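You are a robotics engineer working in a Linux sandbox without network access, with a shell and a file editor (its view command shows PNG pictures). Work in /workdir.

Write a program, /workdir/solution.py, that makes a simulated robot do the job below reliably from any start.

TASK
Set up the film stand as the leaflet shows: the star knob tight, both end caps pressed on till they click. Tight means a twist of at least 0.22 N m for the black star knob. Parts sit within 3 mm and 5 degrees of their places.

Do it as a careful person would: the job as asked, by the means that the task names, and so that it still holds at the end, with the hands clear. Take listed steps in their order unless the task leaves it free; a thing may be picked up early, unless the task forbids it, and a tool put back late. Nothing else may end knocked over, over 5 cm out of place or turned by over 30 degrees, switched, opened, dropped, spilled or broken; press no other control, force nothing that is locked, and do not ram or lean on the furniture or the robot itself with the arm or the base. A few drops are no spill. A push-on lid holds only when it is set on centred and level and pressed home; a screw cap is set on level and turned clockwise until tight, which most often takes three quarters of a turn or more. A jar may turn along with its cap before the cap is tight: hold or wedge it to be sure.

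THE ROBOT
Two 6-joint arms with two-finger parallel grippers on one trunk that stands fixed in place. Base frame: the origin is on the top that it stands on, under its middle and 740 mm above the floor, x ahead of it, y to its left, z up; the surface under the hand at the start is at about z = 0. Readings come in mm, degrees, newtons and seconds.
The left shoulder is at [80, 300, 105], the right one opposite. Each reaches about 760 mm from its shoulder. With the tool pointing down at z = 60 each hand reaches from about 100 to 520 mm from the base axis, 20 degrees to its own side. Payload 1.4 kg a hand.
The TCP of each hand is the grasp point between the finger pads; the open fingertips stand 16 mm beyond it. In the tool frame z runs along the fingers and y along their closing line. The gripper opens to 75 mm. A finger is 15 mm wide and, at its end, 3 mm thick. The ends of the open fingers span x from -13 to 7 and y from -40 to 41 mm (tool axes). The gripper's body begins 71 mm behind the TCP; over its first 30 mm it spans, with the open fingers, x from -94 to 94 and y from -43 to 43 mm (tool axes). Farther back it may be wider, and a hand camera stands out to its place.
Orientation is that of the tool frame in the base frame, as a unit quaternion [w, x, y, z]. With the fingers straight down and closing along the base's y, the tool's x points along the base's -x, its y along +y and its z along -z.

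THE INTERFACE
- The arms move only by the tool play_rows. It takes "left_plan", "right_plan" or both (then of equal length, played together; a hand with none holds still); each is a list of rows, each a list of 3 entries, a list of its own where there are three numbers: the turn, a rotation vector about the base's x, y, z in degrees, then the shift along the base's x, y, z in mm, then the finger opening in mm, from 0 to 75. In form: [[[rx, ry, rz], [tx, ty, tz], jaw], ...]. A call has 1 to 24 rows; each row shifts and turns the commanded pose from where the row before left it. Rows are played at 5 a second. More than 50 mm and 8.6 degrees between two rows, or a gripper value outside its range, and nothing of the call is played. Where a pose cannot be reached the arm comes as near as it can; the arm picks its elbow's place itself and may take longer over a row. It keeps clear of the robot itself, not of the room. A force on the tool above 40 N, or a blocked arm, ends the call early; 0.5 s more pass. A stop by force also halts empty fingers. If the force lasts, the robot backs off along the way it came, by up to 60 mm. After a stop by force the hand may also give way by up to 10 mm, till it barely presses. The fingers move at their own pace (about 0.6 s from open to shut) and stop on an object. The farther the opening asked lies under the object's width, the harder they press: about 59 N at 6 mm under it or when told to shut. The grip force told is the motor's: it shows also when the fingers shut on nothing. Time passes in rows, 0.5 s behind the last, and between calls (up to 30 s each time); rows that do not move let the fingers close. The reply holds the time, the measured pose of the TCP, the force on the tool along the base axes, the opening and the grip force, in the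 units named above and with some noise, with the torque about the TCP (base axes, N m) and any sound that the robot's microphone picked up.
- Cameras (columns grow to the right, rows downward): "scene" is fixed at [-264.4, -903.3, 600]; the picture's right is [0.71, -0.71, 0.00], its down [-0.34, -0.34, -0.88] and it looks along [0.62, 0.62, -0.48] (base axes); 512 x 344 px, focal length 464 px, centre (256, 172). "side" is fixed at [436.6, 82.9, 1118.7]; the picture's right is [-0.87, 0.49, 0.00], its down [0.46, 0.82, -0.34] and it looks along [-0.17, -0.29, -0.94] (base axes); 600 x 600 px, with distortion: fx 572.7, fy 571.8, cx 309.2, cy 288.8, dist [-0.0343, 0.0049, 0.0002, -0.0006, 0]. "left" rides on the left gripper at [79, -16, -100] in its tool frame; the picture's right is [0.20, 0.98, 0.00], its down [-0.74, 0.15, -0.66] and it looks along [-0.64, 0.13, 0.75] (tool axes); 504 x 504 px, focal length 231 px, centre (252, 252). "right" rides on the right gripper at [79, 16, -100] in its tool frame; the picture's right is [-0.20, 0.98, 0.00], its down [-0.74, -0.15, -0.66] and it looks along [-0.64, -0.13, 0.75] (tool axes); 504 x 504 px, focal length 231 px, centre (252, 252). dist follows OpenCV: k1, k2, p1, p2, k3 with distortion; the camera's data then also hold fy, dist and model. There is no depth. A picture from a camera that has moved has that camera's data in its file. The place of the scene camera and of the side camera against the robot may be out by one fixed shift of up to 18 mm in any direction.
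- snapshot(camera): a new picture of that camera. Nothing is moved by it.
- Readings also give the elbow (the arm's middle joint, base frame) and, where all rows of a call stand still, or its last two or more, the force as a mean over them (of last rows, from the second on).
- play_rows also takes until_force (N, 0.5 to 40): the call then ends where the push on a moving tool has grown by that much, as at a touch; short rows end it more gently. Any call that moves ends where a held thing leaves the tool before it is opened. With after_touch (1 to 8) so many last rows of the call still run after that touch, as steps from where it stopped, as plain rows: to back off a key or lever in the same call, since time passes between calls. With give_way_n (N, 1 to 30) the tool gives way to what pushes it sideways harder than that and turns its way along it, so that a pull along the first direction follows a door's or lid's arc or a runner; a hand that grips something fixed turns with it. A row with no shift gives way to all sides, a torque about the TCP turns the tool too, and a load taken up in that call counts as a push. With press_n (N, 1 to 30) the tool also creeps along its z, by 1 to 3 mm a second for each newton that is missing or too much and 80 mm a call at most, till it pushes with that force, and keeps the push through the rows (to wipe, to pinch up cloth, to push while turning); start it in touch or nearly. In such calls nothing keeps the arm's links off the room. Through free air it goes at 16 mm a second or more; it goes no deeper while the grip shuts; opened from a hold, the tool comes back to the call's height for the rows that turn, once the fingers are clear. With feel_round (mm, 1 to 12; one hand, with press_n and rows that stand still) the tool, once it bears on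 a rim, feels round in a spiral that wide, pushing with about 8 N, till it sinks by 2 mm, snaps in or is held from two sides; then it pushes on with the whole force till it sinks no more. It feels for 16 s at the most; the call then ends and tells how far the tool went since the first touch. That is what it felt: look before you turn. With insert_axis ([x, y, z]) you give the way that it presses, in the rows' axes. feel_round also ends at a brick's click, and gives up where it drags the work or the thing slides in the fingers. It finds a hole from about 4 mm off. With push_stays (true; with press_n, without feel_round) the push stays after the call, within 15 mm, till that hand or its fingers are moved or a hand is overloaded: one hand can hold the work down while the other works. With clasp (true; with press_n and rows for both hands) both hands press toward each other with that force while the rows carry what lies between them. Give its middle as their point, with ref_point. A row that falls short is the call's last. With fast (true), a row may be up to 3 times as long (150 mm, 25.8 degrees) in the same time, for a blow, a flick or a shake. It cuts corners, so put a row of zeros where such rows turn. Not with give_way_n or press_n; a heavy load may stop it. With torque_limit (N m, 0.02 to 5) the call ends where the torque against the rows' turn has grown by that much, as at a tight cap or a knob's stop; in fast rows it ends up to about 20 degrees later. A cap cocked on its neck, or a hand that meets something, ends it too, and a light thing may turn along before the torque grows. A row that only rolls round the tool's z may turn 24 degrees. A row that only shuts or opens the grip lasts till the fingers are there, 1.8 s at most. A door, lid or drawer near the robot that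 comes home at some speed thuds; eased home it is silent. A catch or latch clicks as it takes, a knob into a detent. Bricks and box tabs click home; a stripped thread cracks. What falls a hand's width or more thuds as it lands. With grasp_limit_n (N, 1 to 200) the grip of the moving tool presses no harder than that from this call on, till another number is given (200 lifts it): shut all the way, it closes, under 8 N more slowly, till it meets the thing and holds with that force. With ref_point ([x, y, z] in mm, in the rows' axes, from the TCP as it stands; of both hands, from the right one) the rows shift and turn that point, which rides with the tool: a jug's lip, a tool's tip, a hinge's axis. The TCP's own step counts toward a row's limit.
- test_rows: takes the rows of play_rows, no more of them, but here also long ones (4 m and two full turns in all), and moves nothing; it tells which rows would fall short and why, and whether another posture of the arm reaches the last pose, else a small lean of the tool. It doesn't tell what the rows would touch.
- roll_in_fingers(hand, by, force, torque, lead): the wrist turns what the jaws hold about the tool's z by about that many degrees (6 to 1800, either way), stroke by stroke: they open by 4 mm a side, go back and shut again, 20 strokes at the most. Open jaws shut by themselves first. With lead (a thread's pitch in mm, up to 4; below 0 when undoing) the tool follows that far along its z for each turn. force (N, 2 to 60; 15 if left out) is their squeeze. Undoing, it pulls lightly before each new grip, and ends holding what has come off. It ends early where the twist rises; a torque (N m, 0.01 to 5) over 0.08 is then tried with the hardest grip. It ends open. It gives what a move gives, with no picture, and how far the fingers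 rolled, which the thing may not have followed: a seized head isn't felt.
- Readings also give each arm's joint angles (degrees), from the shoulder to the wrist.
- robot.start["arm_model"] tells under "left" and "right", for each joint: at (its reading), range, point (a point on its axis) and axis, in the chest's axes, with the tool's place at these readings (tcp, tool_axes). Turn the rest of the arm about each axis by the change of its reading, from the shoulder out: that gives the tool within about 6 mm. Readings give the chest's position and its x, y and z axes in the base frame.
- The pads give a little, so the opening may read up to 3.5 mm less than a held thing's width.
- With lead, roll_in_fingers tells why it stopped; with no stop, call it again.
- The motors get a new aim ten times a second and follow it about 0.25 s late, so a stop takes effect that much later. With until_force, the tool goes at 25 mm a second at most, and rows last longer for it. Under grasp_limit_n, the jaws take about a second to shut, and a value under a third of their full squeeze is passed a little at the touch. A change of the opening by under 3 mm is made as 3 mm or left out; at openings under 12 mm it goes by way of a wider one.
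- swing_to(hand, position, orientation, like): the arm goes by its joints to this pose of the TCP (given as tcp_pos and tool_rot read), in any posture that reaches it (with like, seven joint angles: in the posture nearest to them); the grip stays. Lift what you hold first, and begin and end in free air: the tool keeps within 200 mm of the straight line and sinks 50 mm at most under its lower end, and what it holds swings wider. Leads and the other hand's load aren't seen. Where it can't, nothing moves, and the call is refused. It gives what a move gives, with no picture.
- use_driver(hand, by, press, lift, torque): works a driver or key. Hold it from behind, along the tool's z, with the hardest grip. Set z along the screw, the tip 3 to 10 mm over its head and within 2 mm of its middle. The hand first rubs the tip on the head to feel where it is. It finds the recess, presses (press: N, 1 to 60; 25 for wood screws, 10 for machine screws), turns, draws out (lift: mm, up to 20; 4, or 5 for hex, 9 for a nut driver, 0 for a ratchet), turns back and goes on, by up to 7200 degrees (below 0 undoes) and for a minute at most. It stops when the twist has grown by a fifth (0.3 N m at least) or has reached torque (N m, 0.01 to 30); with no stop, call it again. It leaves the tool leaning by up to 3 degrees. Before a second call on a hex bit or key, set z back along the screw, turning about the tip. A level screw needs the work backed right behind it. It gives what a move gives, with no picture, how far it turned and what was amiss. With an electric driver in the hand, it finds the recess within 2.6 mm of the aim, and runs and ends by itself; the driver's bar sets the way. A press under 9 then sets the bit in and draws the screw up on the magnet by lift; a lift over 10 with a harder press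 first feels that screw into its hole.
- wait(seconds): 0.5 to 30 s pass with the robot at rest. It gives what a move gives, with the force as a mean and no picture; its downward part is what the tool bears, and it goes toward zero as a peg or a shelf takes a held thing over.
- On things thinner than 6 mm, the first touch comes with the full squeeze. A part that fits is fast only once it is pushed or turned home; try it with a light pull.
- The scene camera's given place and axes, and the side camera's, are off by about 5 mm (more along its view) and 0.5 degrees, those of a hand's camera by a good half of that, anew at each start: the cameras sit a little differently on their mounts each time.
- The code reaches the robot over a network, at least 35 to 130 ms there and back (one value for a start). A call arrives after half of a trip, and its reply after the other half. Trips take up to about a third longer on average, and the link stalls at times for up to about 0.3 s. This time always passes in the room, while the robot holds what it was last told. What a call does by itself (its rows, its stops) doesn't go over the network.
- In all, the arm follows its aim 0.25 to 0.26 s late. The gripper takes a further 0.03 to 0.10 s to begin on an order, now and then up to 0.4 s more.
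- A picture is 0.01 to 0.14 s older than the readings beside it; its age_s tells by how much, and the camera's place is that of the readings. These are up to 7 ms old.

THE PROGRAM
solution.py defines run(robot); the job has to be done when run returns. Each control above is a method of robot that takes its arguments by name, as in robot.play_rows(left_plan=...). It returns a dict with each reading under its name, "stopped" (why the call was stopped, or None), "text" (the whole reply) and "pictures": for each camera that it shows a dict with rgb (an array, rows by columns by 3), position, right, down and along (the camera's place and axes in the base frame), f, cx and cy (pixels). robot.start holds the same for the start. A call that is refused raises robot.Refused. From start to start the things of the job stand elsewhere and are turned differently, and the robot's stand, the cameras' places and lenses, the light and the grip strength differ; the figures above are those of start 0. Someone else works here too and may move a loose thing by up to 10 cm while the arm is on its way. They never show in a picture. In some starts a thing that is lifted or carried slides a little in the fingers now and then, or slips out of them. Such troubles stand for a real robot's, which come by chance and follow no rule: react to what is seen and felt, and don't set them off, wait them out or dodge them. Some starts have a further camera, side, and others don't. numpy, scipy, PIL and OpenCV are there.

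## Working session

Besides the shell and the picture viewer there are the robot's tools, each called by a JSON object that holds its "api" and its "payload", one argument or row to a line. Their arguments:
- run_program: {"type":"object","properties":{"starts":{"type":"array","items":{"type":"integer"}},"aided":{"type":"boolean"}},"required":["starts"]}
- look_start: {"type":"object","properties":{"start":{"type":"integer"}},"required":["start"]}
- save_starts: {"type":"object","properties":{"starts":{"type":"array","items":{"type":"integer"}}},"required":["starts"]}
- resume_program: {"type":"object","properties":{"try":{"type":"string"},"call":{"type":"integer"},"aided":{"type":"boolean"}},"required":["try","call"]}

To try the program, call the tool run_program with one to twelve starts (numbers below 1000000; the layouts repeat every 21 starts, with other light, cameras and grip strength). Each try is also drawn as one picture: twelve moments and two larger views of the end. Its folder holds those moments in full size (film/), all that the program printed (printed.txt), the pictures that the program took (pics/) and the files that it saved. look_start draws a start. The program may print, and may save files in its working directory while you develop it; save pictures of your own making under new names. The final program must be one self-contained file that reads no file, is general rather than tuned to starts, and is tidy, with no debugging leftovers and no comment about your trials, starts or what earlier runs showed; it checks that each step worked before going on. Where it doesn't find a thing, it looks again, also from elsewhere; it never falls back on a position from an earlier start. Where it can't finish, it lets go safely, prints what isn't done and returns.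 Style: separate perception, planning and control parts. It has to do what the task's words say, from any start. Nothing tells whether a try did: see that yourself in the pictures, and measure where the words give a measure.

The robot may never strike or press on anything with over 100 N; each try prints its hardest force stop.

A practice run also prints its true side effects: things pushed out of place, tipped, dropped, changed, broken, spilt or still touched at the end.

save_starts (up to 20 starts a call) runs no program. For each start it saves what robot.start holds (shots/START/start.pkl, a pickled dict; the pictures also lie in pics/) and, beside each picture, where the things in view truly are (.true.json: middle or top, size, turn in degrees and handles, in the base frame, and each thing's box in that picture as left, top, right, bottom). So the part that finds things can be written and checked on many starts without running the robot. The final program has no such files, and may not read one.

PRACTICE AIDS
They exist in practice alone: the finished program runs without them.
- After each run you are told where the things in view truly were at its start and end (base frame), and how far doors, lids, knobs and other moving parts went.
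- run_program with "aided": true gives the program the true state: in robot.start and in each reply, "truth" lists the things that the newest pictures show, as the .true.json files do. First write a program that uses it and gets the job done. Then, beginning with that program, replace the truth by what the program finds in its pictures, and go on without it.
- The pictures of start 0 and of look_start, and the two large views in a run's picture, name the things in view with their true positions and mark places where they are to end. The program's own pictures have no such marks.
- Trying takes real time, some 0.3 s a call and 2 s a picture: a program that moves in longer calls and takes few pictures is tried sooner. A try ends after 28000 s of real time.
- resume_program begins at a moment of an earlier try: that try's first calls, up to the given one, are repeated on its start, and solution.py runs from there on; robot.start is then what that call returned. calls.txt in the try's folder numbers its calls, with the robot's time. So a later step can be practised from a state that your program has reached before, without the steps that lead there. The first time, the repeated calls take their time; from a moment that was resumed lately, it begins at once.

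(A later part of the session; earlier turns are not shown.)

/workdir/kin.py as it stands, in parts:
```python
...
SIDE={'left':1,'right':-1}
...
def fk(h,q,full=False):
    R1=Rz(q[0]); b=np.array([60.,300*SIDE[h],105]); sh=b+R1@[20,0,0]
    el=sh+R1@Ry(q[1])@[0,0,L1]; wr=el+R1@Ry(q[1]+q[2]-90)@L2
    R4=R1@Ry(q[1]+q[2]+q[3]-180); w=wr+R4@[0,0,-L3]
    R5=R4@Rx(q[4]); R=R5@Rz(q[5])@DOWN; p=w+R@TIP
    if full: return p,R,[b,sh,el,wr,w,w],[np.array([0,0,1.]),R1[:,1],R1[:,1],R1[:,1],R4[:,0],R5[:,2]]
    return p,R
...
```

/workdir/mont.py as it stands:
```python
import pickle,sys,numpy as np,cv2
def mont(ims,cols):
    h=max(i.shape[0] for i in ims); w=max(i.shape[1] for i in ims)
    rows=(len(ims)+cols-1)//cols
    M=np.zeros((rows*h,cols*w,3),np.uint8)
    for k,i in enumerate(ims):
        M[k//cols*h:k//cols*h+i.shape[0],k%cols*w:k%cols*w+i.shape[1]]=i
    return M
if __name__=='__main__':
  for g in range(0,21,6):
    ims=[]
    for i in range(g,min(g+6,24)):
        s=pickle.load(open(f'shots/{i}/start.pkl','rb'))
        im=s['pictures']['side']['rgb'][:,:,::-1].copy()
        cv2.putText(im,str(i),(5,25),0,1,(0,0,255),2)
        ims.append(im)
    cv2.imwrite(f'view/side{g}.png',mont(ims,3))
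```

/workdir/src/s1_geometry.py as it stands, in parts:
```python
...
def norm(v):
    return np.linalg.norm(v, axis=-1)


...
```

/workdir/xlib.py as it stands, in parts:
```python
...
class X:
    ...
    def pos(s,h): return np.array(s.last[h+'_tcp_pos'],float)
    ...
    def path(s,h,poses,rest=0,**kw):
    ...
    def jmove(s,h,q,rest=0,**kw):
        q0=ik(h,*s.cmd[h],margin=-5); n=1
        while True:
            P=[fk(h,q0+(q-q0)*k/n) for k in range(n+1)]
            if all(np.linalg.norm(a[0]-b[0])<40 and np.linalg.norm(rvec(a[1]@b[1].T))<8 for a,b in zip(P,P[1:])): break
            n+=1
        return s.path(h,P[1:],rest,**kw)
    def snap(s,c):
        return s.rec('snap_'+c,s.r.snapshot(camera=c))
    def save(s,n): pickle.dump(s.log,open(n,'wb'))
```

View /workdir/view/a.png

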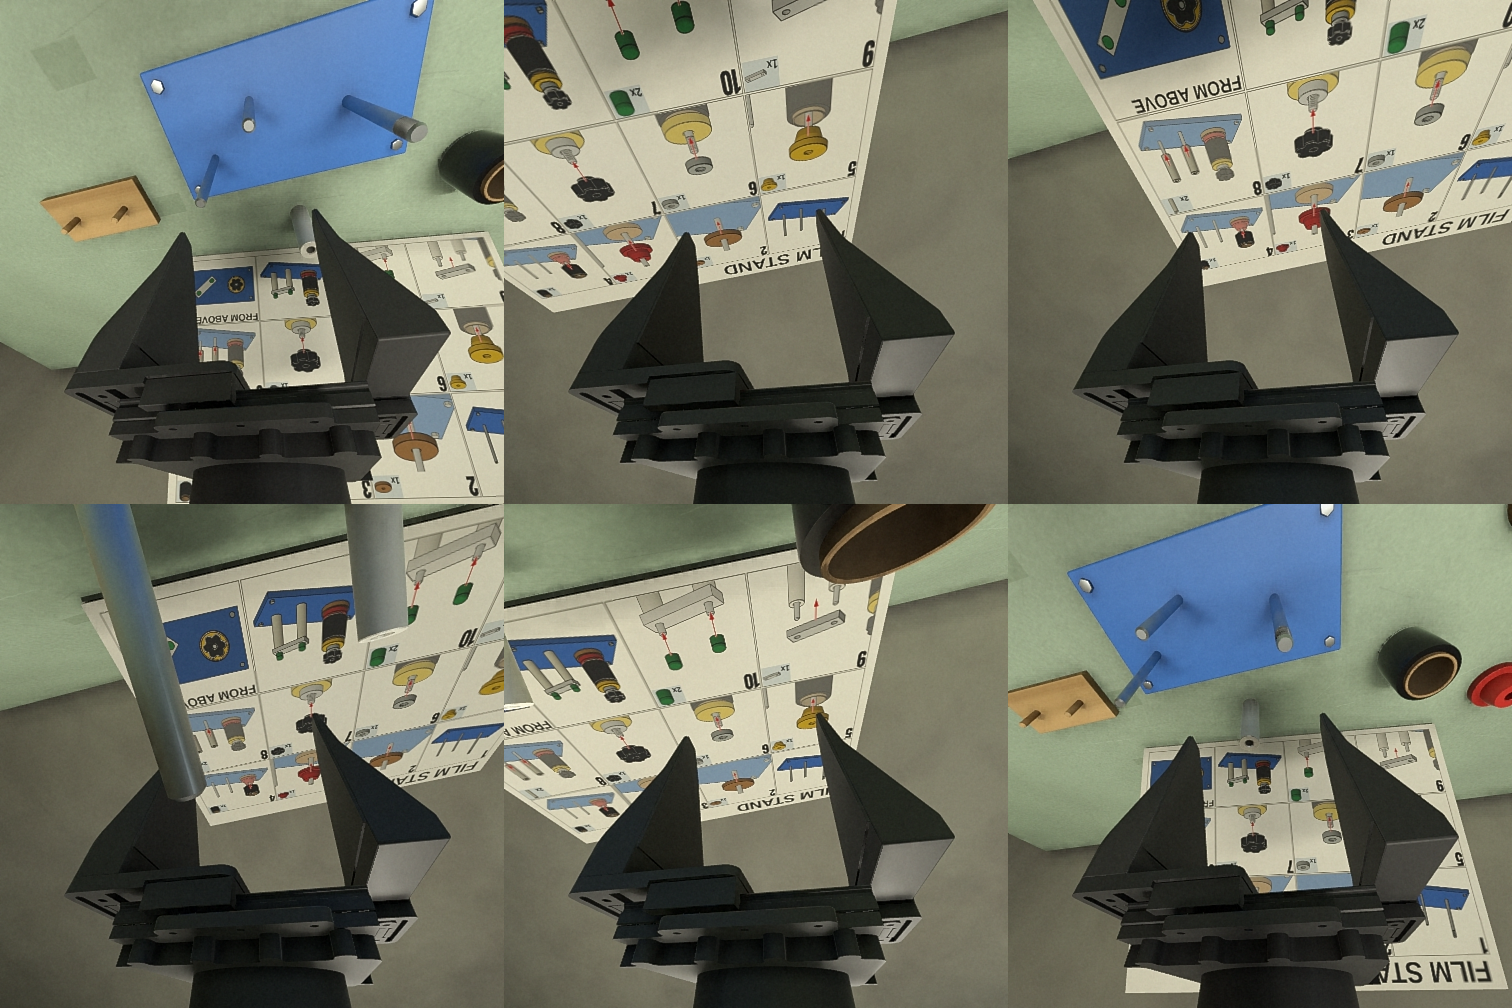

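View /workdir/view/b.png

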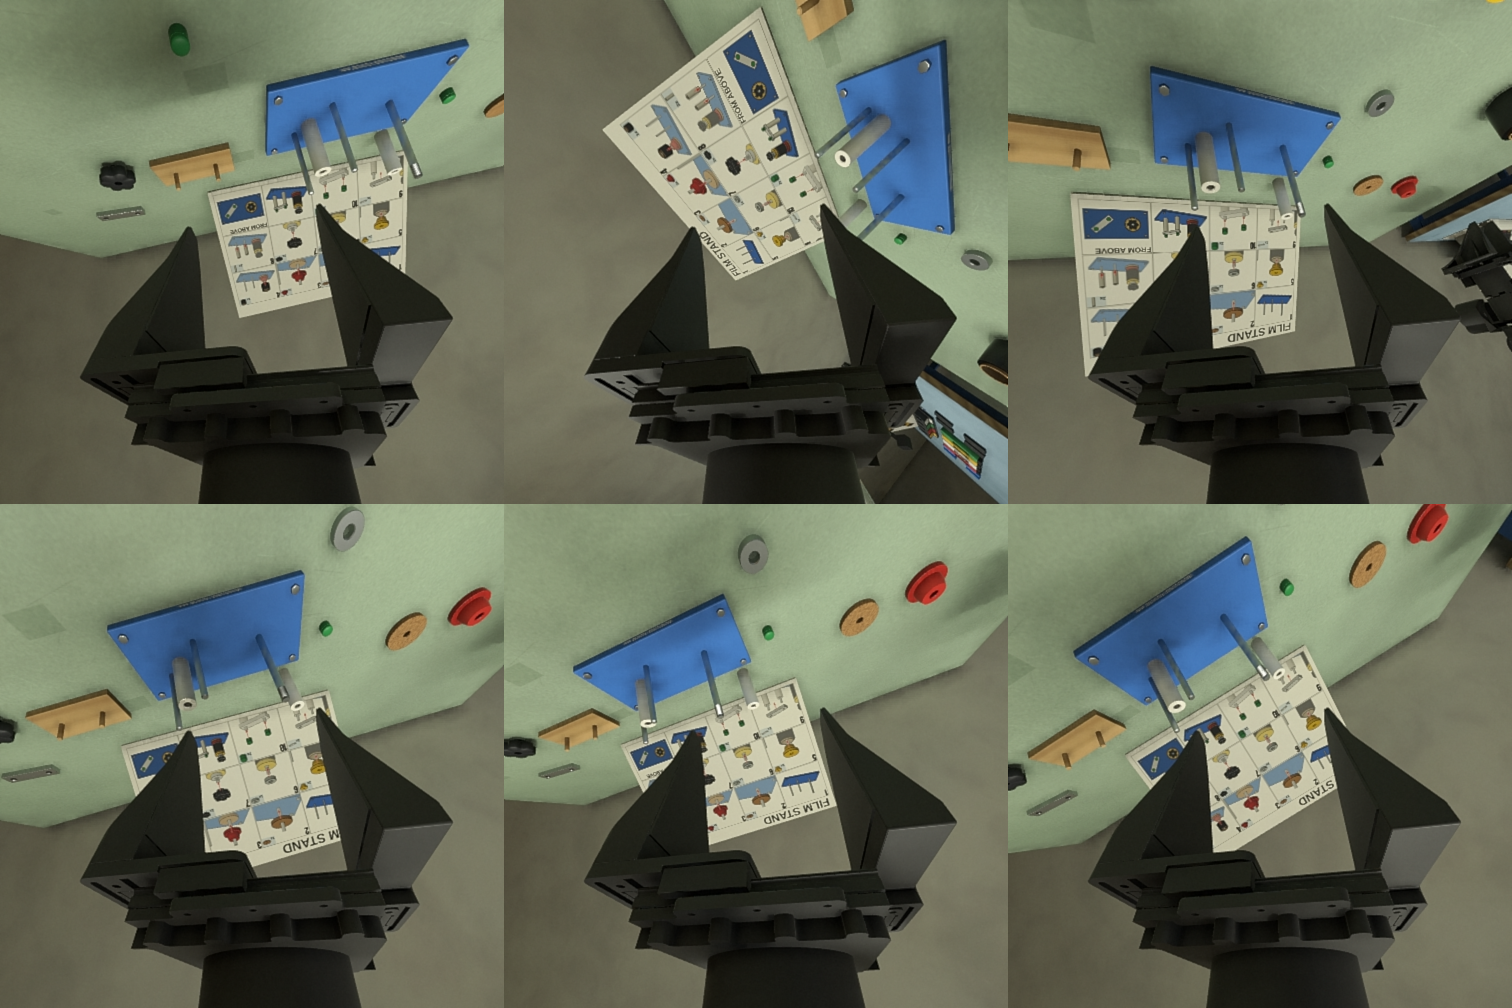

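```bash
cd /workdir; python -c "
import pickle,json,numpy as np
log=pickle.load(open('runs/005_start14/log.pkl','rb'))
r=log[4][1]; print({k:v for k,v in r.items() if k not in('text','pictures')})
r=log[5][1]; print({k:v for k,v in r.items() if k not in('pictures',)}); print({k:v for k,v in r['pictures']['right'].items() if k!='rgb'})
for i in range(21):
    T={}
    for f in ('side','scene','left','right'):
        for t in json.load(open(f'shots/{i}/pics/000_{f}.true.json'))['things']: T[(t['name'],tuple(t['centre']))]=t
    L=[t for t in T.values() if t['name']=='leaflet'][0]
    far=[(t['name'].split()[-1],t['centre'][:2],int(min(np.hypot(t['centre'][0]-60,t['centre'][1]-s*300) for s in(1,-1)))) for t in T.values() if t['name'] not in('leaflet','roller holder')]
    print(i,len(T),L['centre'][:2],L['yaw'],[f for f in far if f[2]>545 or f[2]<215])
"; cat platepos.py
```

```text
{'stopped': None, 'taken': ''}
{'stopped': None, 'text': "time_s: 13.6\nleft_tcp_pos: [396.4, 297.2, 132.6]\nleft_tool_rot: [-0.002, -0.003, 1.0, -0.004]\nleft_ft_force: [-0.4, 0.1, 0.0]\nleft_mean force: [-0.08, -0.09, 0.04]\nleft_moment: [0.01, -0.03, 0.0]\nleft_gripper_width: 75.0\nleft_gripper_force: 0.1\nleft_joint angles: [0.2, 24.8, 0.0, 72.6, 82.9, 89.6, 0.6]\nleft_elbow: [191.0, 298.9, 344.9]\nright_tcp_pos: [259.3, -405.7, 237.2]\nright_tool_rot: [0.344, -0.245, 0.906, -0.021]\nright_ft_force: [-0.9, 0.2, -1.4]\nright_mean force: [0.01, -0.5, -0.92]\nright_moment: [0.04, 0.0, 0.03]\nright_gripper_width: 75.0\nright_gripper_force: 0.0\nright_joint angles: [-41.2, -26.1, 0.0, 102.8, 76.1, 59.1, -63.7]\nright_elbow: [-12.0, -237.0, 342.1]\nright joints allow a turn about the tool's z of: [200.0, -50.0]\nchest position: [0.0, 0.2, 104.9]\nchest axes: [[1.0, 0.0, 0.0], [0.0, 1.0, 0.0], [0.0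, 0.0, 1.0]]", 'time_s': 13.6, 'left_tcp_pos': [396.4, 297.2, 132.6], 'left_tool_rot': [-0.002, -0.003, 1.0, -0.004], 'left_ft_force': [-0.4, 0.1, 0.0], 'left_mean force': [-0.08, -0.09, 0.04], 'left_moment': [0.01, -0.03, 0.0], 'left_gripper_width': 75.0, 'left_gripper_force': 0.1, 'left_joint angles': [0.2, 24.8, 0.0, 72.6, 82.9, 89.6, 0.6], 'left_elbow': [191.0, 298.9, 344.9], 'right_tcp_pos': [259.3, -405.7, 237.2], 'right_tool_rot': [0.344, -0.245, 0.906, -0.021], 'right_ft_force': [-0.9, 0.2, -1.4], 'right_mean force': [0.01, -0.5, -0.92], 'right_moment': [0.04, 0.0, 0.03], 'right_gripper_width': 75.0, 'right_gripper_force': 0.0, 'right_joint angles': [-41.2, -26.1, 0.0, 102.8, 76.1, 59.1, -63.7], 'right_elbow': [-12.0, -237.0, 342.1], "right joints allow a turn about the tool's z of": [200.0, -50.0], 'chest position': [0.0, 0.2, 104.9], 'chest axes': [[1.0, 0.0, 0.0], [0.0, 1.0, 0.0], [0.0, 0.0, 1.0]]}
import pickle,json,numpy as np,cv2
def back(c,uv,z):
    K=np.array([[c['f'],0,c['cx']],[0,c.get('fy',c['f']),c['cy']],[0,0,1]])
    n=cv2.undistortPoints(np.array(uv,float).reshape(-1,1,2),K,np.array(c.get('dist',np.zeros(5)),float)).reshape(-1,2)
    d=n[:,:1]*c['right']+n[:,1:]*c['down']+c['along']
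    return c['position']+d*((z-c['position'][2])/d[:,2:])
for i in range(40):
    s=pickle.load(open(f'shots/{i}/start.pkl','rb')); c=s['pictures']['side']
    im=c['rgb'].astype(float); m=((im[...,2]>1.6*im[...,0])&(im[...,2]>1.2*im[...,1])&(im[...,2]>55)).astype(np.uint8)
    T=json.load(open(f'shots/{i}/pics/000_side.true.json'))['things']
    off=[]
    for t in T:
        if 'box' in t and t['name'] not in('leaflet','roller holder'):
            b=t['box']; off.append(np.array(t['centre'])-back(c,[[(b[0]+b[2])/2-.5,(b[1]+b[3])/2-.5]],t['centre'][2])[0])
    off=np.median(off,0)
    n,l,st,ce=cv2.connectedComponentsWithStats(m); P=back(c,ce,12); ok=(np.hypot(P[:,0]-380,P[:,1])<350); ok[0]=False
    k=np.argmax(st[:,4]*ok)
    y,x=np.nonzero(l==k); P=back(c,np.c_[x,y],12)+off
    r=cv2.minAreaRect(P[:,:2].astype(np.float32))
    print(i,np.round(r[0]),np.round(r[1]),round(r[2]),off.round(0), end=' | ' if i%2==0 else '\n')Traceback (most recent call last):
  File "<string>", line 5, in <module>
    r=log[5][1]; print({k:v for k,v in r.items() if k not in('pictures',)}); print({k:v for k,v in r['pictures']['right'].items() if k!='rgb'})
                                                                                                   ~~~~~~~~~~~~~^^^^^^^^^
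KeyError: 'right'
```

```bash
cd /workdir; python -c "
import pickle,json,numpy as np
log=pickle.load(open('runs/005_start14/log.pkl','rb'))
r=log[6][1]; print(log[6][0],{k:v for k,v in r.items() if k not in('pictures',)}); print({k:v for k,v in r['pictures']['right'].items() if k!='rgb'})
for i in range(21):
    T={}
    for f in ('side','scene','left','right'):
        for t in json.load(open(f'shots/{i}/pics/000_{f}.true.json'))['things']: T[(t['name'],tuple(t['centre']))]=t
    L=[t for t in T.values() if t['name']=='leaflet'][0]
    far=[(t['name'].split()[-1],t['centre'][:2],int(min(np.hypot(t['centre'][0]-60,t['centre'][1]-s*300) for s in(1,-1)))) for t in T.values() if t['name'] not in('leaflet','roller holder')]
    print(i,len(T),L['centre'][:2],L['yaw'],[f for f in far if f[2]>545 or f[2]<215])
"; python platepos.py | head -11
```

```text
snap_right {'stopped': None, 'text': 'taken', 'taken': ''}
{'position': array([ 138.5, -440.5,  261.4]), 'right': array([-0.2884,  0.9543, -0.0786]), 'down': array([0.1241, 0.1187, 0.9851]), 'along': array([ 0.9494,  0.2743, -0.1527]), 'f': 230.7, 'cx': 252.0, 'cy': 252.0, 'age_s': 0.021}
0 13 [634.0, -231.0] -97.0 [('roller', [253.0, -227.0], 206), ('bar', [238.0, -198.0], 205), ('cap', [250.0, -327.0], 191)]
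1 13 [501.0, -92.0] -131.0 [('ring', [622.0, 317.0], 562), ('roller', [210.0, 186.0], 188), ('roller', [71.0, -120.0], 180), ('cap', [190.0, 134.0], 210)]
2 13 [560.0, 0.0] -130.0 [('roll', [669.0, 431.0], 622), ('bar', [139.0, 118.0], 198), ('knob', [52.0, -89.0], 211)]
3 13 [580.0, -3.0] -37.0 [('disc', [46.0, -122.0], 178), ('roll', [171.0, 213.0], 141), ('plug', [201.0, -162.0], 197), ('roller', [658.0, -413.0], 608), ('knob', [644.0, -317.0], 584)]
4 13 [556.0, -75.0] -143.0 [('bar', [218.0, 181.0], 197), ('cap', [153.0, 130.0], 193)]
5 13 [435.0, -23.0] -133.0 [('roll', [628.0, 198.0], 577), ('bar', [241.0, 322.0], 182)]
6 13 [633.0, -295.0] -87.0 [('plug', [249.0, -268.0], 191), ('cap', [182.0, -303.0], 122), ('cap', [148.0, -496.0], 214)]
7 13 [503.0, -37.0] -130.0 [('disc', [154.0, 244.0], 109), ('roll', [236.0, 386.0], 195), ('bar', [159.0, 125.0], 201), ('knob', [206.0, -175.0], 192), ('cap', [263.0, 241.0], 211)]
8 13 [488.0, -42.0] -142.0 [('roll', [269.0, 306.0], 209), ('ring', [711.0, 321.0], 651), ('roller', [157.0, 218.0], 127), ('bar', [68.0, 141.0], 159), ('knob', [-2.0, -165.0], 148), ('cap', [222.0, 202.0], 189)]
9 13 [527.0, -28.0] -134.0 [('roll', [189.0, 223.0], 150), ('plug', [653.0, 429.0], 606), ('roller', [61.0, 171.0], 129), ('bar', [30.0, 143.0], 159)]
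10 13 [616.0, -106.0] -41.0 [('disc', [234.0, -355.0], 182), ('roller', [257.0, -227.0], 210), ('roller', [639.0, -408.0], 588)]
11 13 [658.0, 209.0] -91.0 [('plug', [196.0, 286.0], 136)]
12 13 [585.0, -51.0] -134.0 [('bar', [181.0, 239.0], 135)]
0 [ 369. -253.] [226. 117.] 90 [-6. -6.  0.] | 1 [360. 124.] [226. 119.] 45 [2. 0. 0.]
2 [361. 124.] [223. 121.] 45 [8. 4. 0.] | 3 [ 371. -132.] [117. 225.] 45 [5. 6. 0.]
4 [327.  87.] [229. 119.] 45 [ 0. -4.  0.] | 5 [335. 168.] [146. 119.] 45 [ 9. -9.  0.]
6 [ 368. -217.] [122. 150.] 0 [ 8. -0.  0.] | 7 [364. 195.] [228. 119.] 45 [-1. -2.  0.]
8 [291. 125.] [226. 119.] 45 [4. 6. 0.] | 9 [327. 159.] [227. 120.] 45 [0. 4. 0.]
10 [ 358. -189.] [117. 186.] 45 [-5.  2.  0.] | 11 [370. 230.] [120. 200.] 0 [-2.  3.  0.]
12 [364. 121.] [226. 118.] 45 [ 5. -5.  0.] | 13 [368. 244.] [120. 226.] 0 [-1. -2.  0.]
14 [ 368. -254.] [120. 228.] 0 [ 6. -0.  0.] | 15 [365. 123.] [228. 120.] 45 [5. 7. 0.]
16 [363. 124.] [226. 119.] 45 [-3.  2.  0.] | 17 [ 373. -201.] [116. 225.] 45 [-4.  7.  0.]
18 [369. 179.] [ 99. 120.] 90 [9. 0. 0.] | 19 [401. 158.] [227. 118.] 45 [-2.  1.  0.]
20 [ 368. -254.] [120. 229.] 0 [-5. -4.  0.] | 21 [ 366. -215.] [147. 121.] 90 [3. 8. 0.]Traceback (most recent call last):
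  File "<string>", line 9, in <module>
    L=[t for t in T.values() if t['name']=='leaflet'][0]
      ~~~~~~~~~~~~~~~~~~~~~~~~~~~~~~~~~~~~~~~~~~~~~~~^^^
IndexError: list index out of range
```

```bash
cd /workdir; cat > truth.py <<'E'
import json,glob,numpy as np
def truth(i):
    T={}
    for s in (i%21,i%21+21):
      for f in glob.glob(f'/workdir/shots/{s}/pics/*.true.json'):
        for t in json.load(open(f))['things']:
            if not any(k[0]==t['name'] and np.linalg.norm(np.subtract(k[1],t['centre']))<6 for k in T): T[(t['name'],tuple(t['centre']))]=t
    return list(T.values())
E
python -c "
from truth import *
for i in range(21):
    T=truth(i)
    L=[t for t in T if t['name']=='leaflet'] or [dict(centre=[0,0],yaw=0)]; L=L[0]
    far=[(t['name'].split()[-1],t['centre'][:2],int(min(np.hypot(t['centre'][0]-60,t['centre'][1]-s*300) for s in(1,-1)))) for t in T if t['name'] not in('leaflet','roller holder')]
    print(i,len(T),L['centre'][:2],L['yaw'],[f for f in far if f[2]>545 or (f[2]<200 and i>12)])
"; python -c "
import cv2,glob
from mont import mont
F=[f for f in sorted(glob.glob('/workdir/runs/008_start13/pics/*right.png'))][1:]
cv2.imwrite('/workdir/view/a.png',mont([cv2.resize(cv2.imread(f)[0:300,50:450],None,fx=1.25,fy=1.25) for f in F[:6]],3))"
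```

```text
0 13 [634.0, -231.0] -97.0 []
1 13 [501.0, -92.0] -131.0 [('ring', [622.0, 317.0], 562)]
2 13 [560.0, 0.0] -130.0 [('roll', [669.0, 431.0], 622)]
3 13 [580.0, -3.0] -37.0 [('roller', [658.0, -413.0], 608), ('knob', [644.0, -317.0], 584)]
4 13 [556.0, -75.0] -143.0 []
5 13 [435.0, -23.0] -133.0 [('roll', [628.0, 198.0], 577)]
6 13 [633.0, -295.0] -87.0 []
7 13 [503.0, -37.0] -130.0 []
8 13 [488.0, -42.0] -142.0 [('ring', [711.0, 321.0], 651)]
9 13 [527.0, -28.0] -134.0 [('plug', [653.0, 429.0], 606)]
10 13 [616.0, -106.0] -41.0 [('roller', [639.0, -408.0], 588)]
11 13 [658.0, 209.0] -91.0 []
12 13 [585.0, -51.0] -134.0 []
13 12 [0, 0] 0 [('disc', [227.0, 266.0], 170)]
14 12 [0, 0] 0 [('bar', [522.0, -667.0], 590)]
15 13 [553.0, -40.0] -132.0 [('plug', [241.0, 365.0], 192), ('ring', [646.0, 420.0], 598), ('cap', [176.0, -178.0], 168)]
16 13 [563.0, -69.0] -136.0 [('plug', [651.0, 247.0], 593), ('roller', [113.0, -113.0], 194), ('bar', [166.0, 188.0], 154)]
17 13 [632.0, -58.0] -51.0 [('plug', [163.0, -214.0], 134), ('bar', [249.0, -260.0], 193), ('knob', [565.0, -538.0], 558), ('cap', [700.0, -390.0], 646)]
18 13 [630.0, 191.0] -94.0 [('roll', [228.0, 291.0], 168)]
19 13 [598.0, -8.0] -138.0 [('plug', [751.0, 280.0], 691), ('plug', [674.0, 458.0], 634), ('knob', [223.0, -186.0], 198)]
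20 12 [0, 0] 0 [('bar', [182.0, -386.0], 149), ('cap', [223.0, -272.0], 165)]
```

View /workdir/view/a.png

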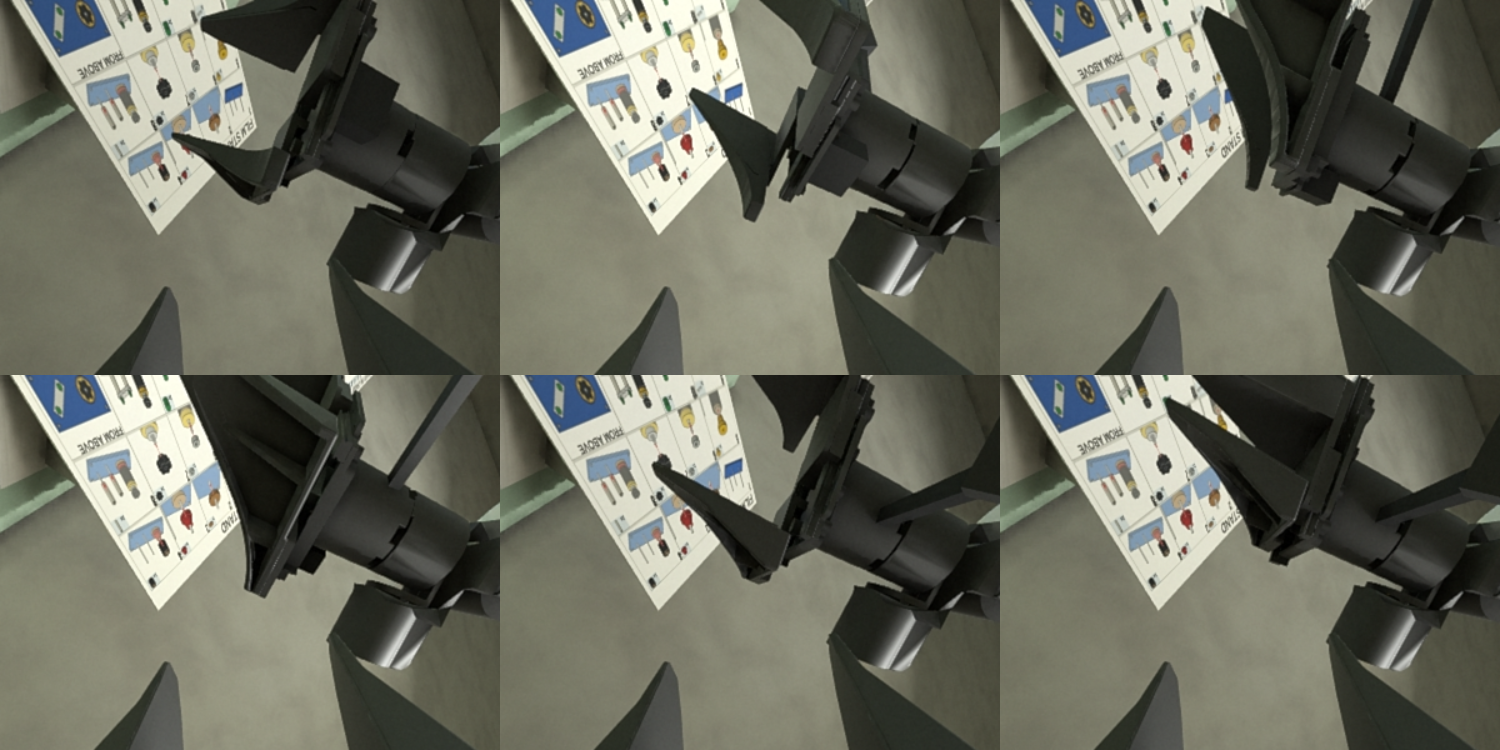

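```bash
cd /workdir; python -c "
import cv2,glob
from mont import mont
I=[]
for s in (1,5,4):
    I+=[cv2.resize(cv2.imread(f'shots/{s}/pics/000_side.png')[100:500,50:450],(500,500)),cv2.resize(cv2.imread(f'shots/{s}/pics/000_scene.png')[0:330,120:450],(500,500)),cv2.imread(f'shots/{s}/pics/000_right.png')[:500,:500]]
cv2.imwrite('/workdir/view/a.png',mont(I,3))"
```

```text
(no output)
```

View /workdir/view/a.png

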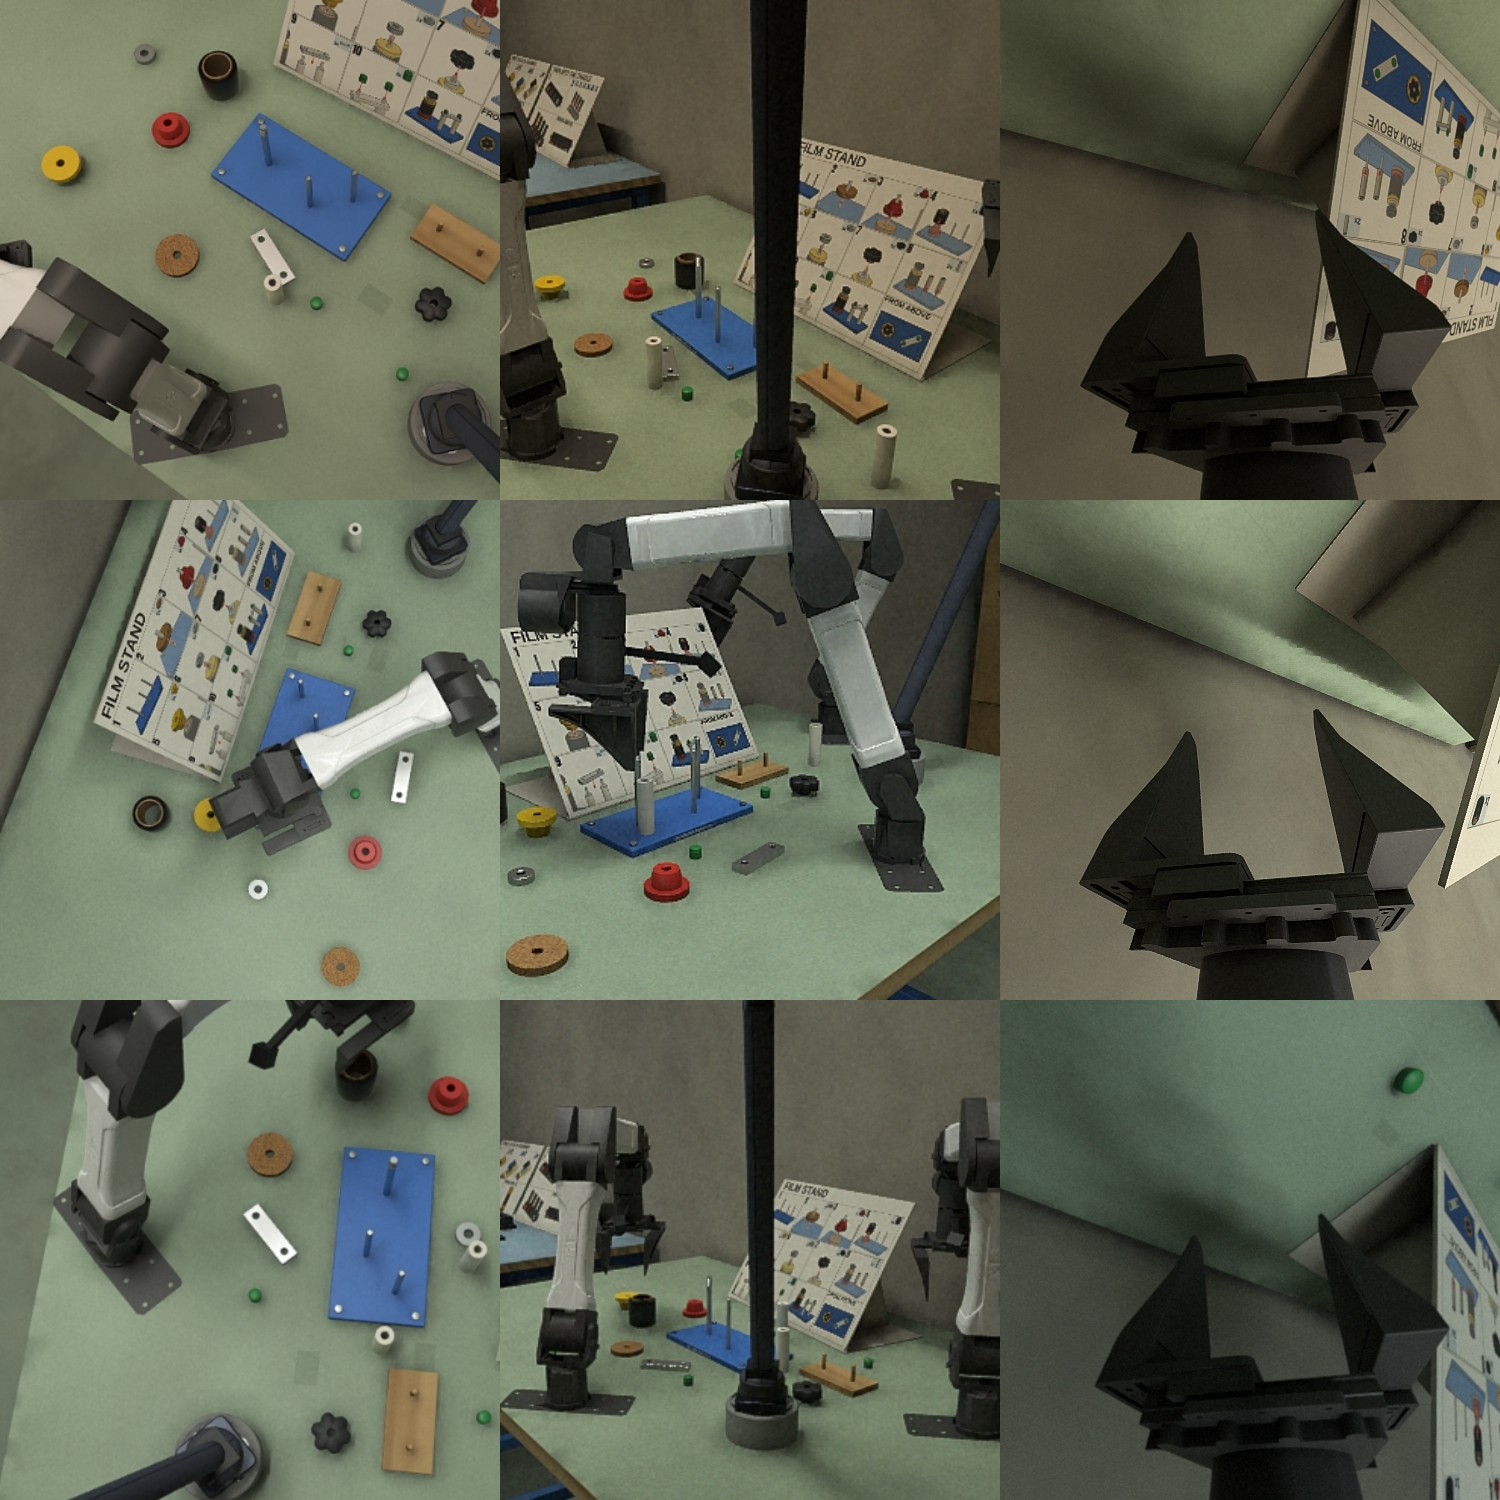

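```bash
cd /workdir; python -c "
import pickle,numpy as np
from truth import *
for i in range(21):
    s=pickle.load(open(f'shots/{i}/start.pkl','rb'))
    L=[t for t in truth(i) if t['name']=='leaflet']
    o=''
    if L:
        L=L[0]; a=np.radians(L['yaw']); u=np.array([np.cos(a),np.sin(a)]); v=np.array([-u[1],u[0]])
        for h in('left','right'):
            d=np.array(s[h+'_tcp_pos'][:2])-L['centre'][:2]; o+=f' {d@u:.0f},{d@v:.0f}'
    print(i,np.round(s['left_tcp_pos']),np.round(s['right_tcp_pos']),s['left_tool_rot'],s['right_tool_rot'],o,L and L['size'])
"
```

```text
0 [398. 297. 136.] [ 399. -298.  131.] [0.001, -0.002, 1.0, -0.003] [0.002, 0.002, 1.0, 0.003]  -495,-298 95,-225 [420.0, 193.0, 265.0]
1 [185. 528. 116.] [ 308. -298.  181.] [-0.004, -0.002, 1.0, 0.001] [0.248, -0.005, 0.969, 0.0]  -260,-645 283,-10 [420.0, 193.0, 265.0]
2 [400. 298. 116.] [ 307. -298.  130.] [0.004, -0.003, 1.0, -0.002] [0.001, 0.003, 1.0, 0.002]  -125,-314 391,-2 [420.0, 193.0, 265.0]
3 [387. 220. 144.] [ 399. -298.  131.] [-0.004, 0.003, 1.0, -0.002] [0.004, -0.004, 1.0, 0.004]  -289,62 33,-344 [420.0, 193.0, 265.0]
4 [397. 298. 131.] [ 306. -298.  131.] [-0.002, -0.003, 1.0, -0.002] [-0.003, 0.002, 1.0, 0.002]  -97,-393 334,27 [420.0, 193.0, 265.0]
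5 [397. 297. 143.] [ 307. -297.  181.] [-0.001, -0.002, 1.0, -0.003] [0.247, 0.001, 0.969, 0.003]  -208,-246 288,94 [420.0, 193.0, 265.0]
6 [399. 297. 132.] [ 399. -298.  131.] [0.002, -0.002, 1.0, -0.003] [0.003, 0.002, 1.0, 0.002]  -604,-203 -9,-234 [420.0, 193.0, 265.0]
7 [158. 539. 126.] [ 308. -297.  181.] [-0.003, -0.003, 1.0, 0.003] [0.25, 0.001, 0.968, 0.004]  -220,-634 325,18 [420.0, 193.0, 265.0]
8 [397. 298. 142.] [ 307. -298.  181.] [-0.003, -0.002, 1.0, -0.003] [0.248, 0.002, 0.969, 0.003]  -137,-324 300,90 [420.0, 193.0, 265.0]
9 [398. 297. 134.] [ 308. -298.  181.] [0.001, -0.002, 1.0, -0.003] [0.248, 0.002, 0.969, 0.003]  -144,-318 346,30 [420.0, 193.0, 265.0]
10 [389. 219. 132.] [ 400. -297.  131.] [0.002, 0.003, 1.0, -0.004] [0.004, 0.002, 1.0, 0.003]  -385,96 -38,-286 [420.0, 193.0, 265.0]
11 [399. 297. 132.] [ 398. -297.  131.] [0.002, -0.002, 1.0, -0.003] [0.0, 0.002, 1.0, 0.002]  -84,-261 511,-252 [420.0, 193.0, 265.0]
12 [399. 298. 134.] [ 308. -297.  130.] [0.003, -0.002, 1.0, -0.001] [0.003, 0.002, 1.0, 0.003]  -121,-376 369,-28 [420.0, 193.0, 265.0]
13 [159. 539. 132.] [ 397. -298.  131.] [0.001, -0.002, 1.0, 0.002] [-0.002, 0.003, 1.0, 0.003]  []
14 [396. 297. 133.] [ 159. -539.  131.] [-0.002, -0.003, 1.0, -0.004] [-0.002, 0.002, 1.0, -0.003]  []
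15 [399. 297. 132.] [ 306. -297.  131.] [0.003, -0.003, 1.0, -0.003] [-0.003, 0.002, 1.0, 0.003]  -147,-340 357,-12 [420.0, 193.0, 265.0]
16 [399. 297. 131.] [ 307. -298.  130.] [0.003, -0.002, 1.0, -0.003] [0.001, -0.004, 1.0, 0.003]  -136,-377 343,-13 [420.0, 193.0, 265.0]
17 [388. 219. 143.] [ 399. -298.  131.] [-0.001, 0.003, 1.0, -0.003] [0.003, -0.004, 1.0, 0.003]  -369,-15 40,-332 [420.0, 193.0, 265.0]
18 [399. 297. 126.] [ 399. -298.  131.] [0.004, -0.002, 1.0, -0.003] [0.003, 0.002, 1.0, 0.004]  -90,-238 503,-197 [420.0, 193.0, 265.0]
19 [399. 297. 131.] [ 307. -298.  131.] [0.003, -0.002, 1.0, -0.003] [0.0, 0.002, 1.0, 0.002]  -56,-360 410,21 [420.0, 193.0, 265.0]
20 [399. 297. 132.] [ 158. -539.  131.] [0.003, -0.003, 1.0, -0.003] [-0.004, 0.002, 1.0, -0.003]  []
```

```bash
cd /workdir
cat > solution.py <<'E'
import sys; sys.path.insert(0,'/workdir')
from xlib import *
def run(robot):
    x=X(robot); x.verbose=False
    for h in SIDE:
        q=x.q(h); x.jmove(h,np.array([q[0],-15,80,85,0,q[5]]))
        x.jaw[h]=10
        x.jmove(h,np.array([SIDE[h]*70,-15,80,85,0,-SIDE[h]*90.]))
    for h in SIDE:
        s=-SIDE[h]
        for ro,B in((90,(-85,-60,-35,-10,15,40,65)),(-90,(70,45,20,-5,-30,-55))):
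            for b in B:
                x.jmove(h,np.array([s*b,-15,80,85,0,s*ro]),rest=1); x.snap(h)
    x.save('log.pkl')
E
python -c "
from kin import *
print(fk('right',[0,-15,80,85,0,90]))
import numpy as np
for q in ([0,24.9,72.8,82.1,0,0],):
  for t in np.linspace(0,1,6): print(fk('right',np.array(q)*(1-t)+t*np.array([0,-15,80,85,0,0]))[0].round())
"
```

```text
(array([ 328.56008421, -344.        ,  309.73185242]), array([[-5.30287619e-17, -8.66025404e-01,  5.00000000e-01],
       [-1.00000000e+00,  6.12323400e-17,  0.00000000e+00],
       [-3.06161700e-17, -5.00000000e-01, -8.66025404e-01]]))
[ 399. -300.  131.]
[ 385. -300.  169.]
[ 367. -300.  204.]
[ 345. -300.  236.]
[ 319. -300.  264.]
[ 290. -300.  288.]
```

{"api": "run_program", "payload": {
  "starts": [5]
}}

```text
start 5: the program ran to its end; ended at 58 s after 56 calls; force stops 0; side effects: none; picture: runs/009_start5/film.png
truly, at the start (base frame, mm): cork brake disc middle [468.0, 545.0, 5.0], turned 72.0 degrees; red core plug middle [351.0, 404.0, 15.0], turned -163.0 degrees; black film roll middle [628.0, 198.0, 30.0], turned 57.0 degrees; yellow core plug middle [545.0, 239.0, 15.0], turned -125.0 degrees; steel pressure ring middle [530.0, 378.0, 5.0], turned -134.0 degrees; white guide roller middle [390.0, 258.0, 50.0], turned 56.0 degrees; white guide roller middle [124.0, -74.0, 38.0], turned 151.0 degrees; tie bar middle [241.0, 322.0, 5.0], turned 52.0 degrees; black star knob middle [157.0, 73.0, 12.0], turned -25.0 degrees; green end cap middle [322.0, 312.0, 8.0], turned -131.0 degrees; green end cap middle [220.0, 90.0, 8.0], turned 166.0 degrees; leaflet middle [435.0, -23.0, 133.0], turned -133.0 degrees; roller holder middle [237.0, -4.0, 20.0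], turned -135.0 degrees
truly, at the end (base frame, mm): cork brake disc middle [468.0, 545.0, 5.0], turned 72.0 degrees; red core plug middle [351.0, 404.0, 15.0], turned -163.0 degrees; black film roll middle [628.0, 198.0, 30.0], turned 57.0 degrees; yellow core plug middle [545.0, 239.0, 15.0], turned -125.0 degrees; steel pressure ring middle [530.0, 378.0, 5.0], turned -134.0 degrees; white guide roller middle [390.0, 258.0, 50.0], turned 56.0 degrees; white guide roller middle [124.0, -74.0, 38.0], turned 151.0 degrees; tie bar middle [241.0, 322.0, 5.0], turned 52.0 degrees; black star knob middle [157.0, 73.0, 12.0], turned -25.0 degrees; green end cap middle [322.0, 312.0, 8.0], turned -131.0 degrees; green end cap middle [220.0, 90.0, 8.0], turned 166.0 degrees
```

```bash
cd /workdir; python -c "
import cv2,glob
from mont import mont
F=[f for f in sorted(glob.glob('runs/009_start5/pics/*.png')) if '/000_' not in f]
cv2.imwrite('/workdir/view/a.png',mont([cv2.resize(cv2.imread(f)[:380],None,fx=.65,fy=.65,interpolation=cv2.INTER_AREA) for f in F],5))"
```

```text
(no output)
```

View /workdir/view/a.png

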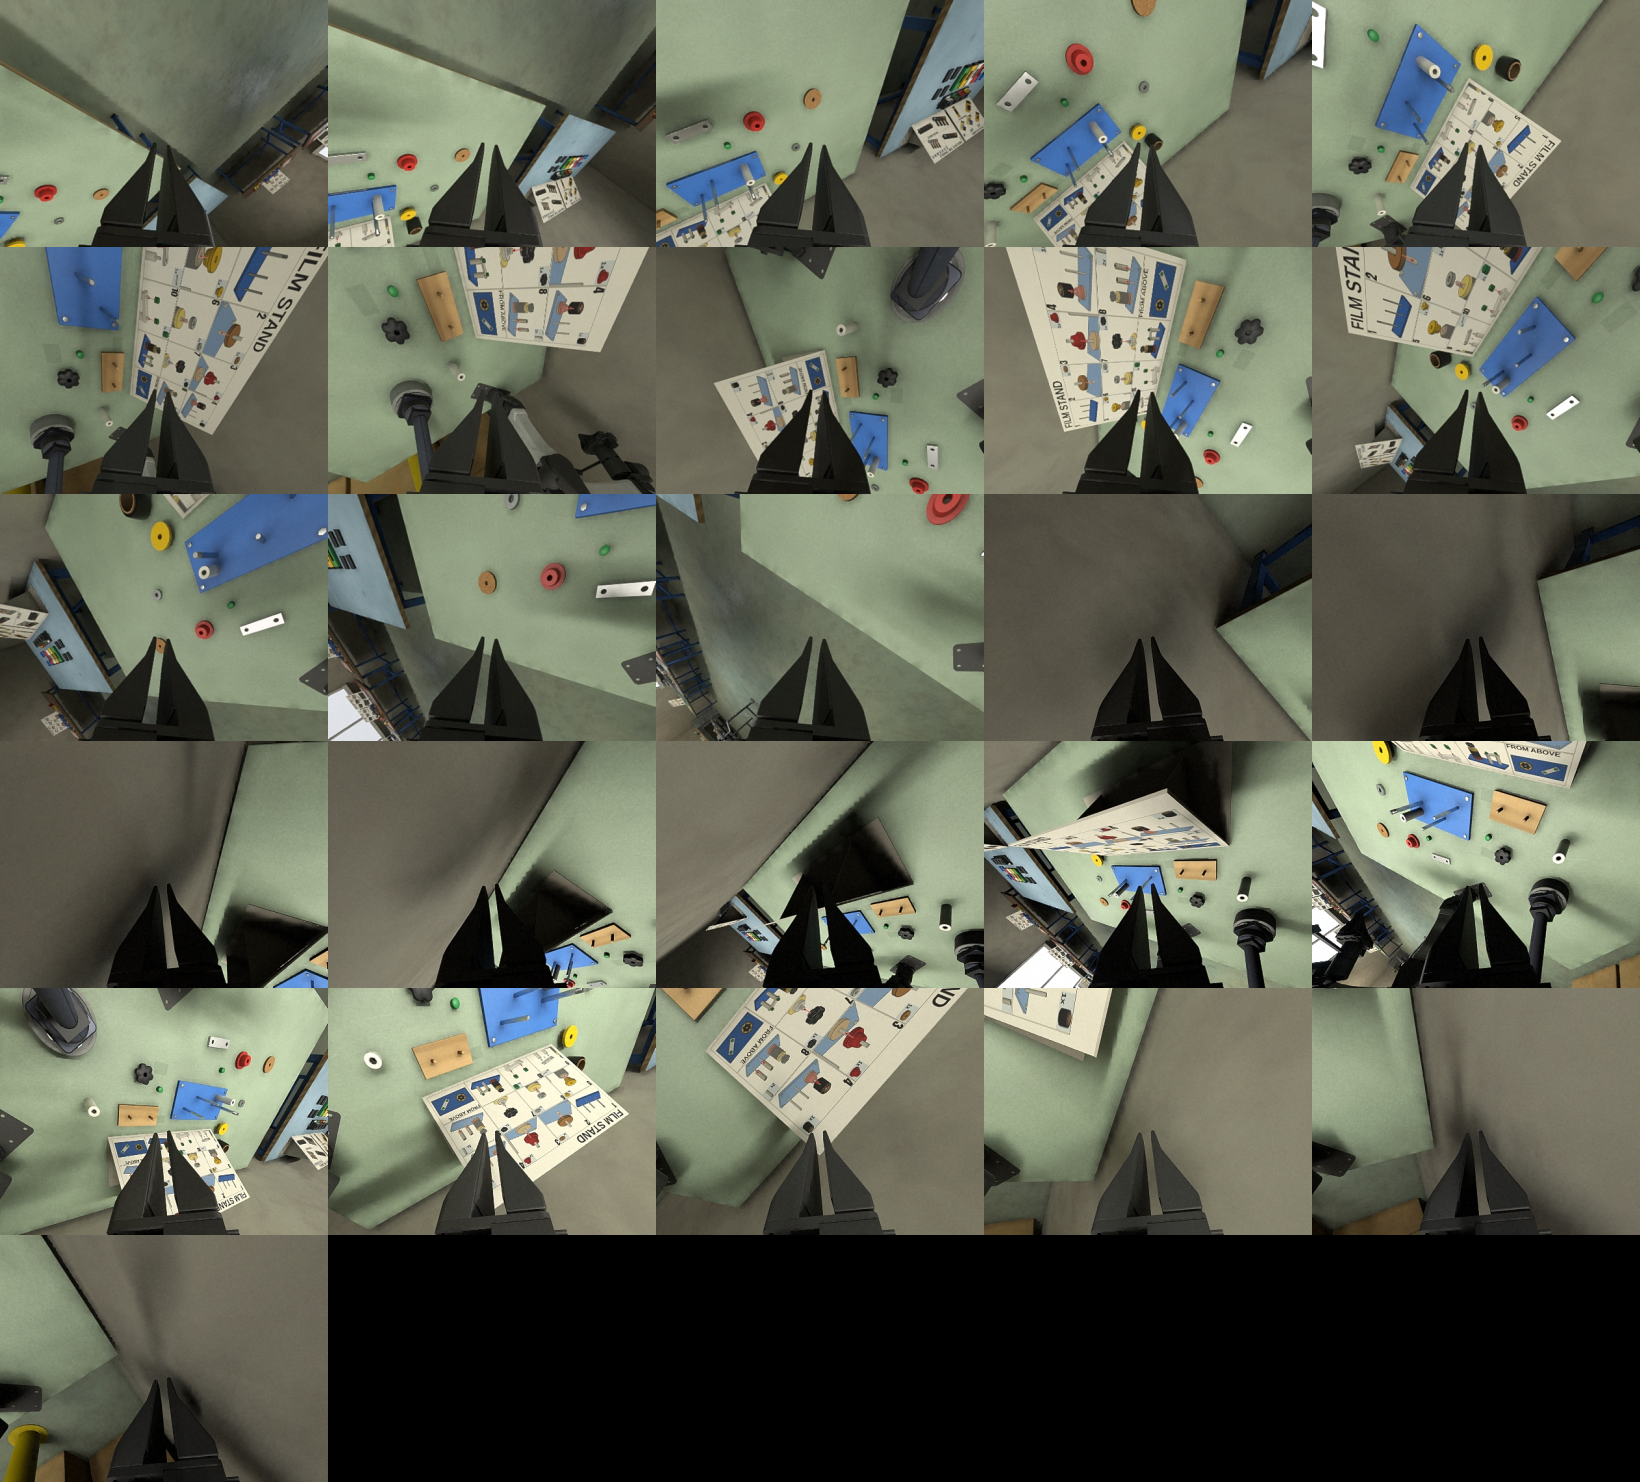

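```bash
cd /workdir
cat > solution.py <<'E'
import sys; sys.path.insert(0,'/workdir')
from xlib import *
def run(robot):
    x=X(robot); x.verbose=False
    P=[-25,88,86,0]
    tight={'right':x.pos('right')[0]<320 and x.pos('right')[1]>-400,'left':x.pos('left')[1]<250}
    for h in SIDE:
        q=x.q(h); x.jmove(h,np.array([q[0],*P,q[5]]))
        x.jaw[h]=10
        x.jmove(h,np.array([0,*P,SIDE[h]*90.]))
    for h in SIDE:
        s=-SIDE[h]
        for ro,B in((-90,(0,25,50,75)),(90,(60,35,10)+(() if tight[h] else (-15,-40,-65))),(-90,() if tight[h] else (-25,))):
            for b in B:
                x.jmove(h,np.array([s*b,*P,s*ro]),rest=1); x.snap(h)
        x.jmove(h,np.array([0,*P,SIDE[h]*90.]))
    x.save('log.pkl')
E
```

```text
(no output)
```

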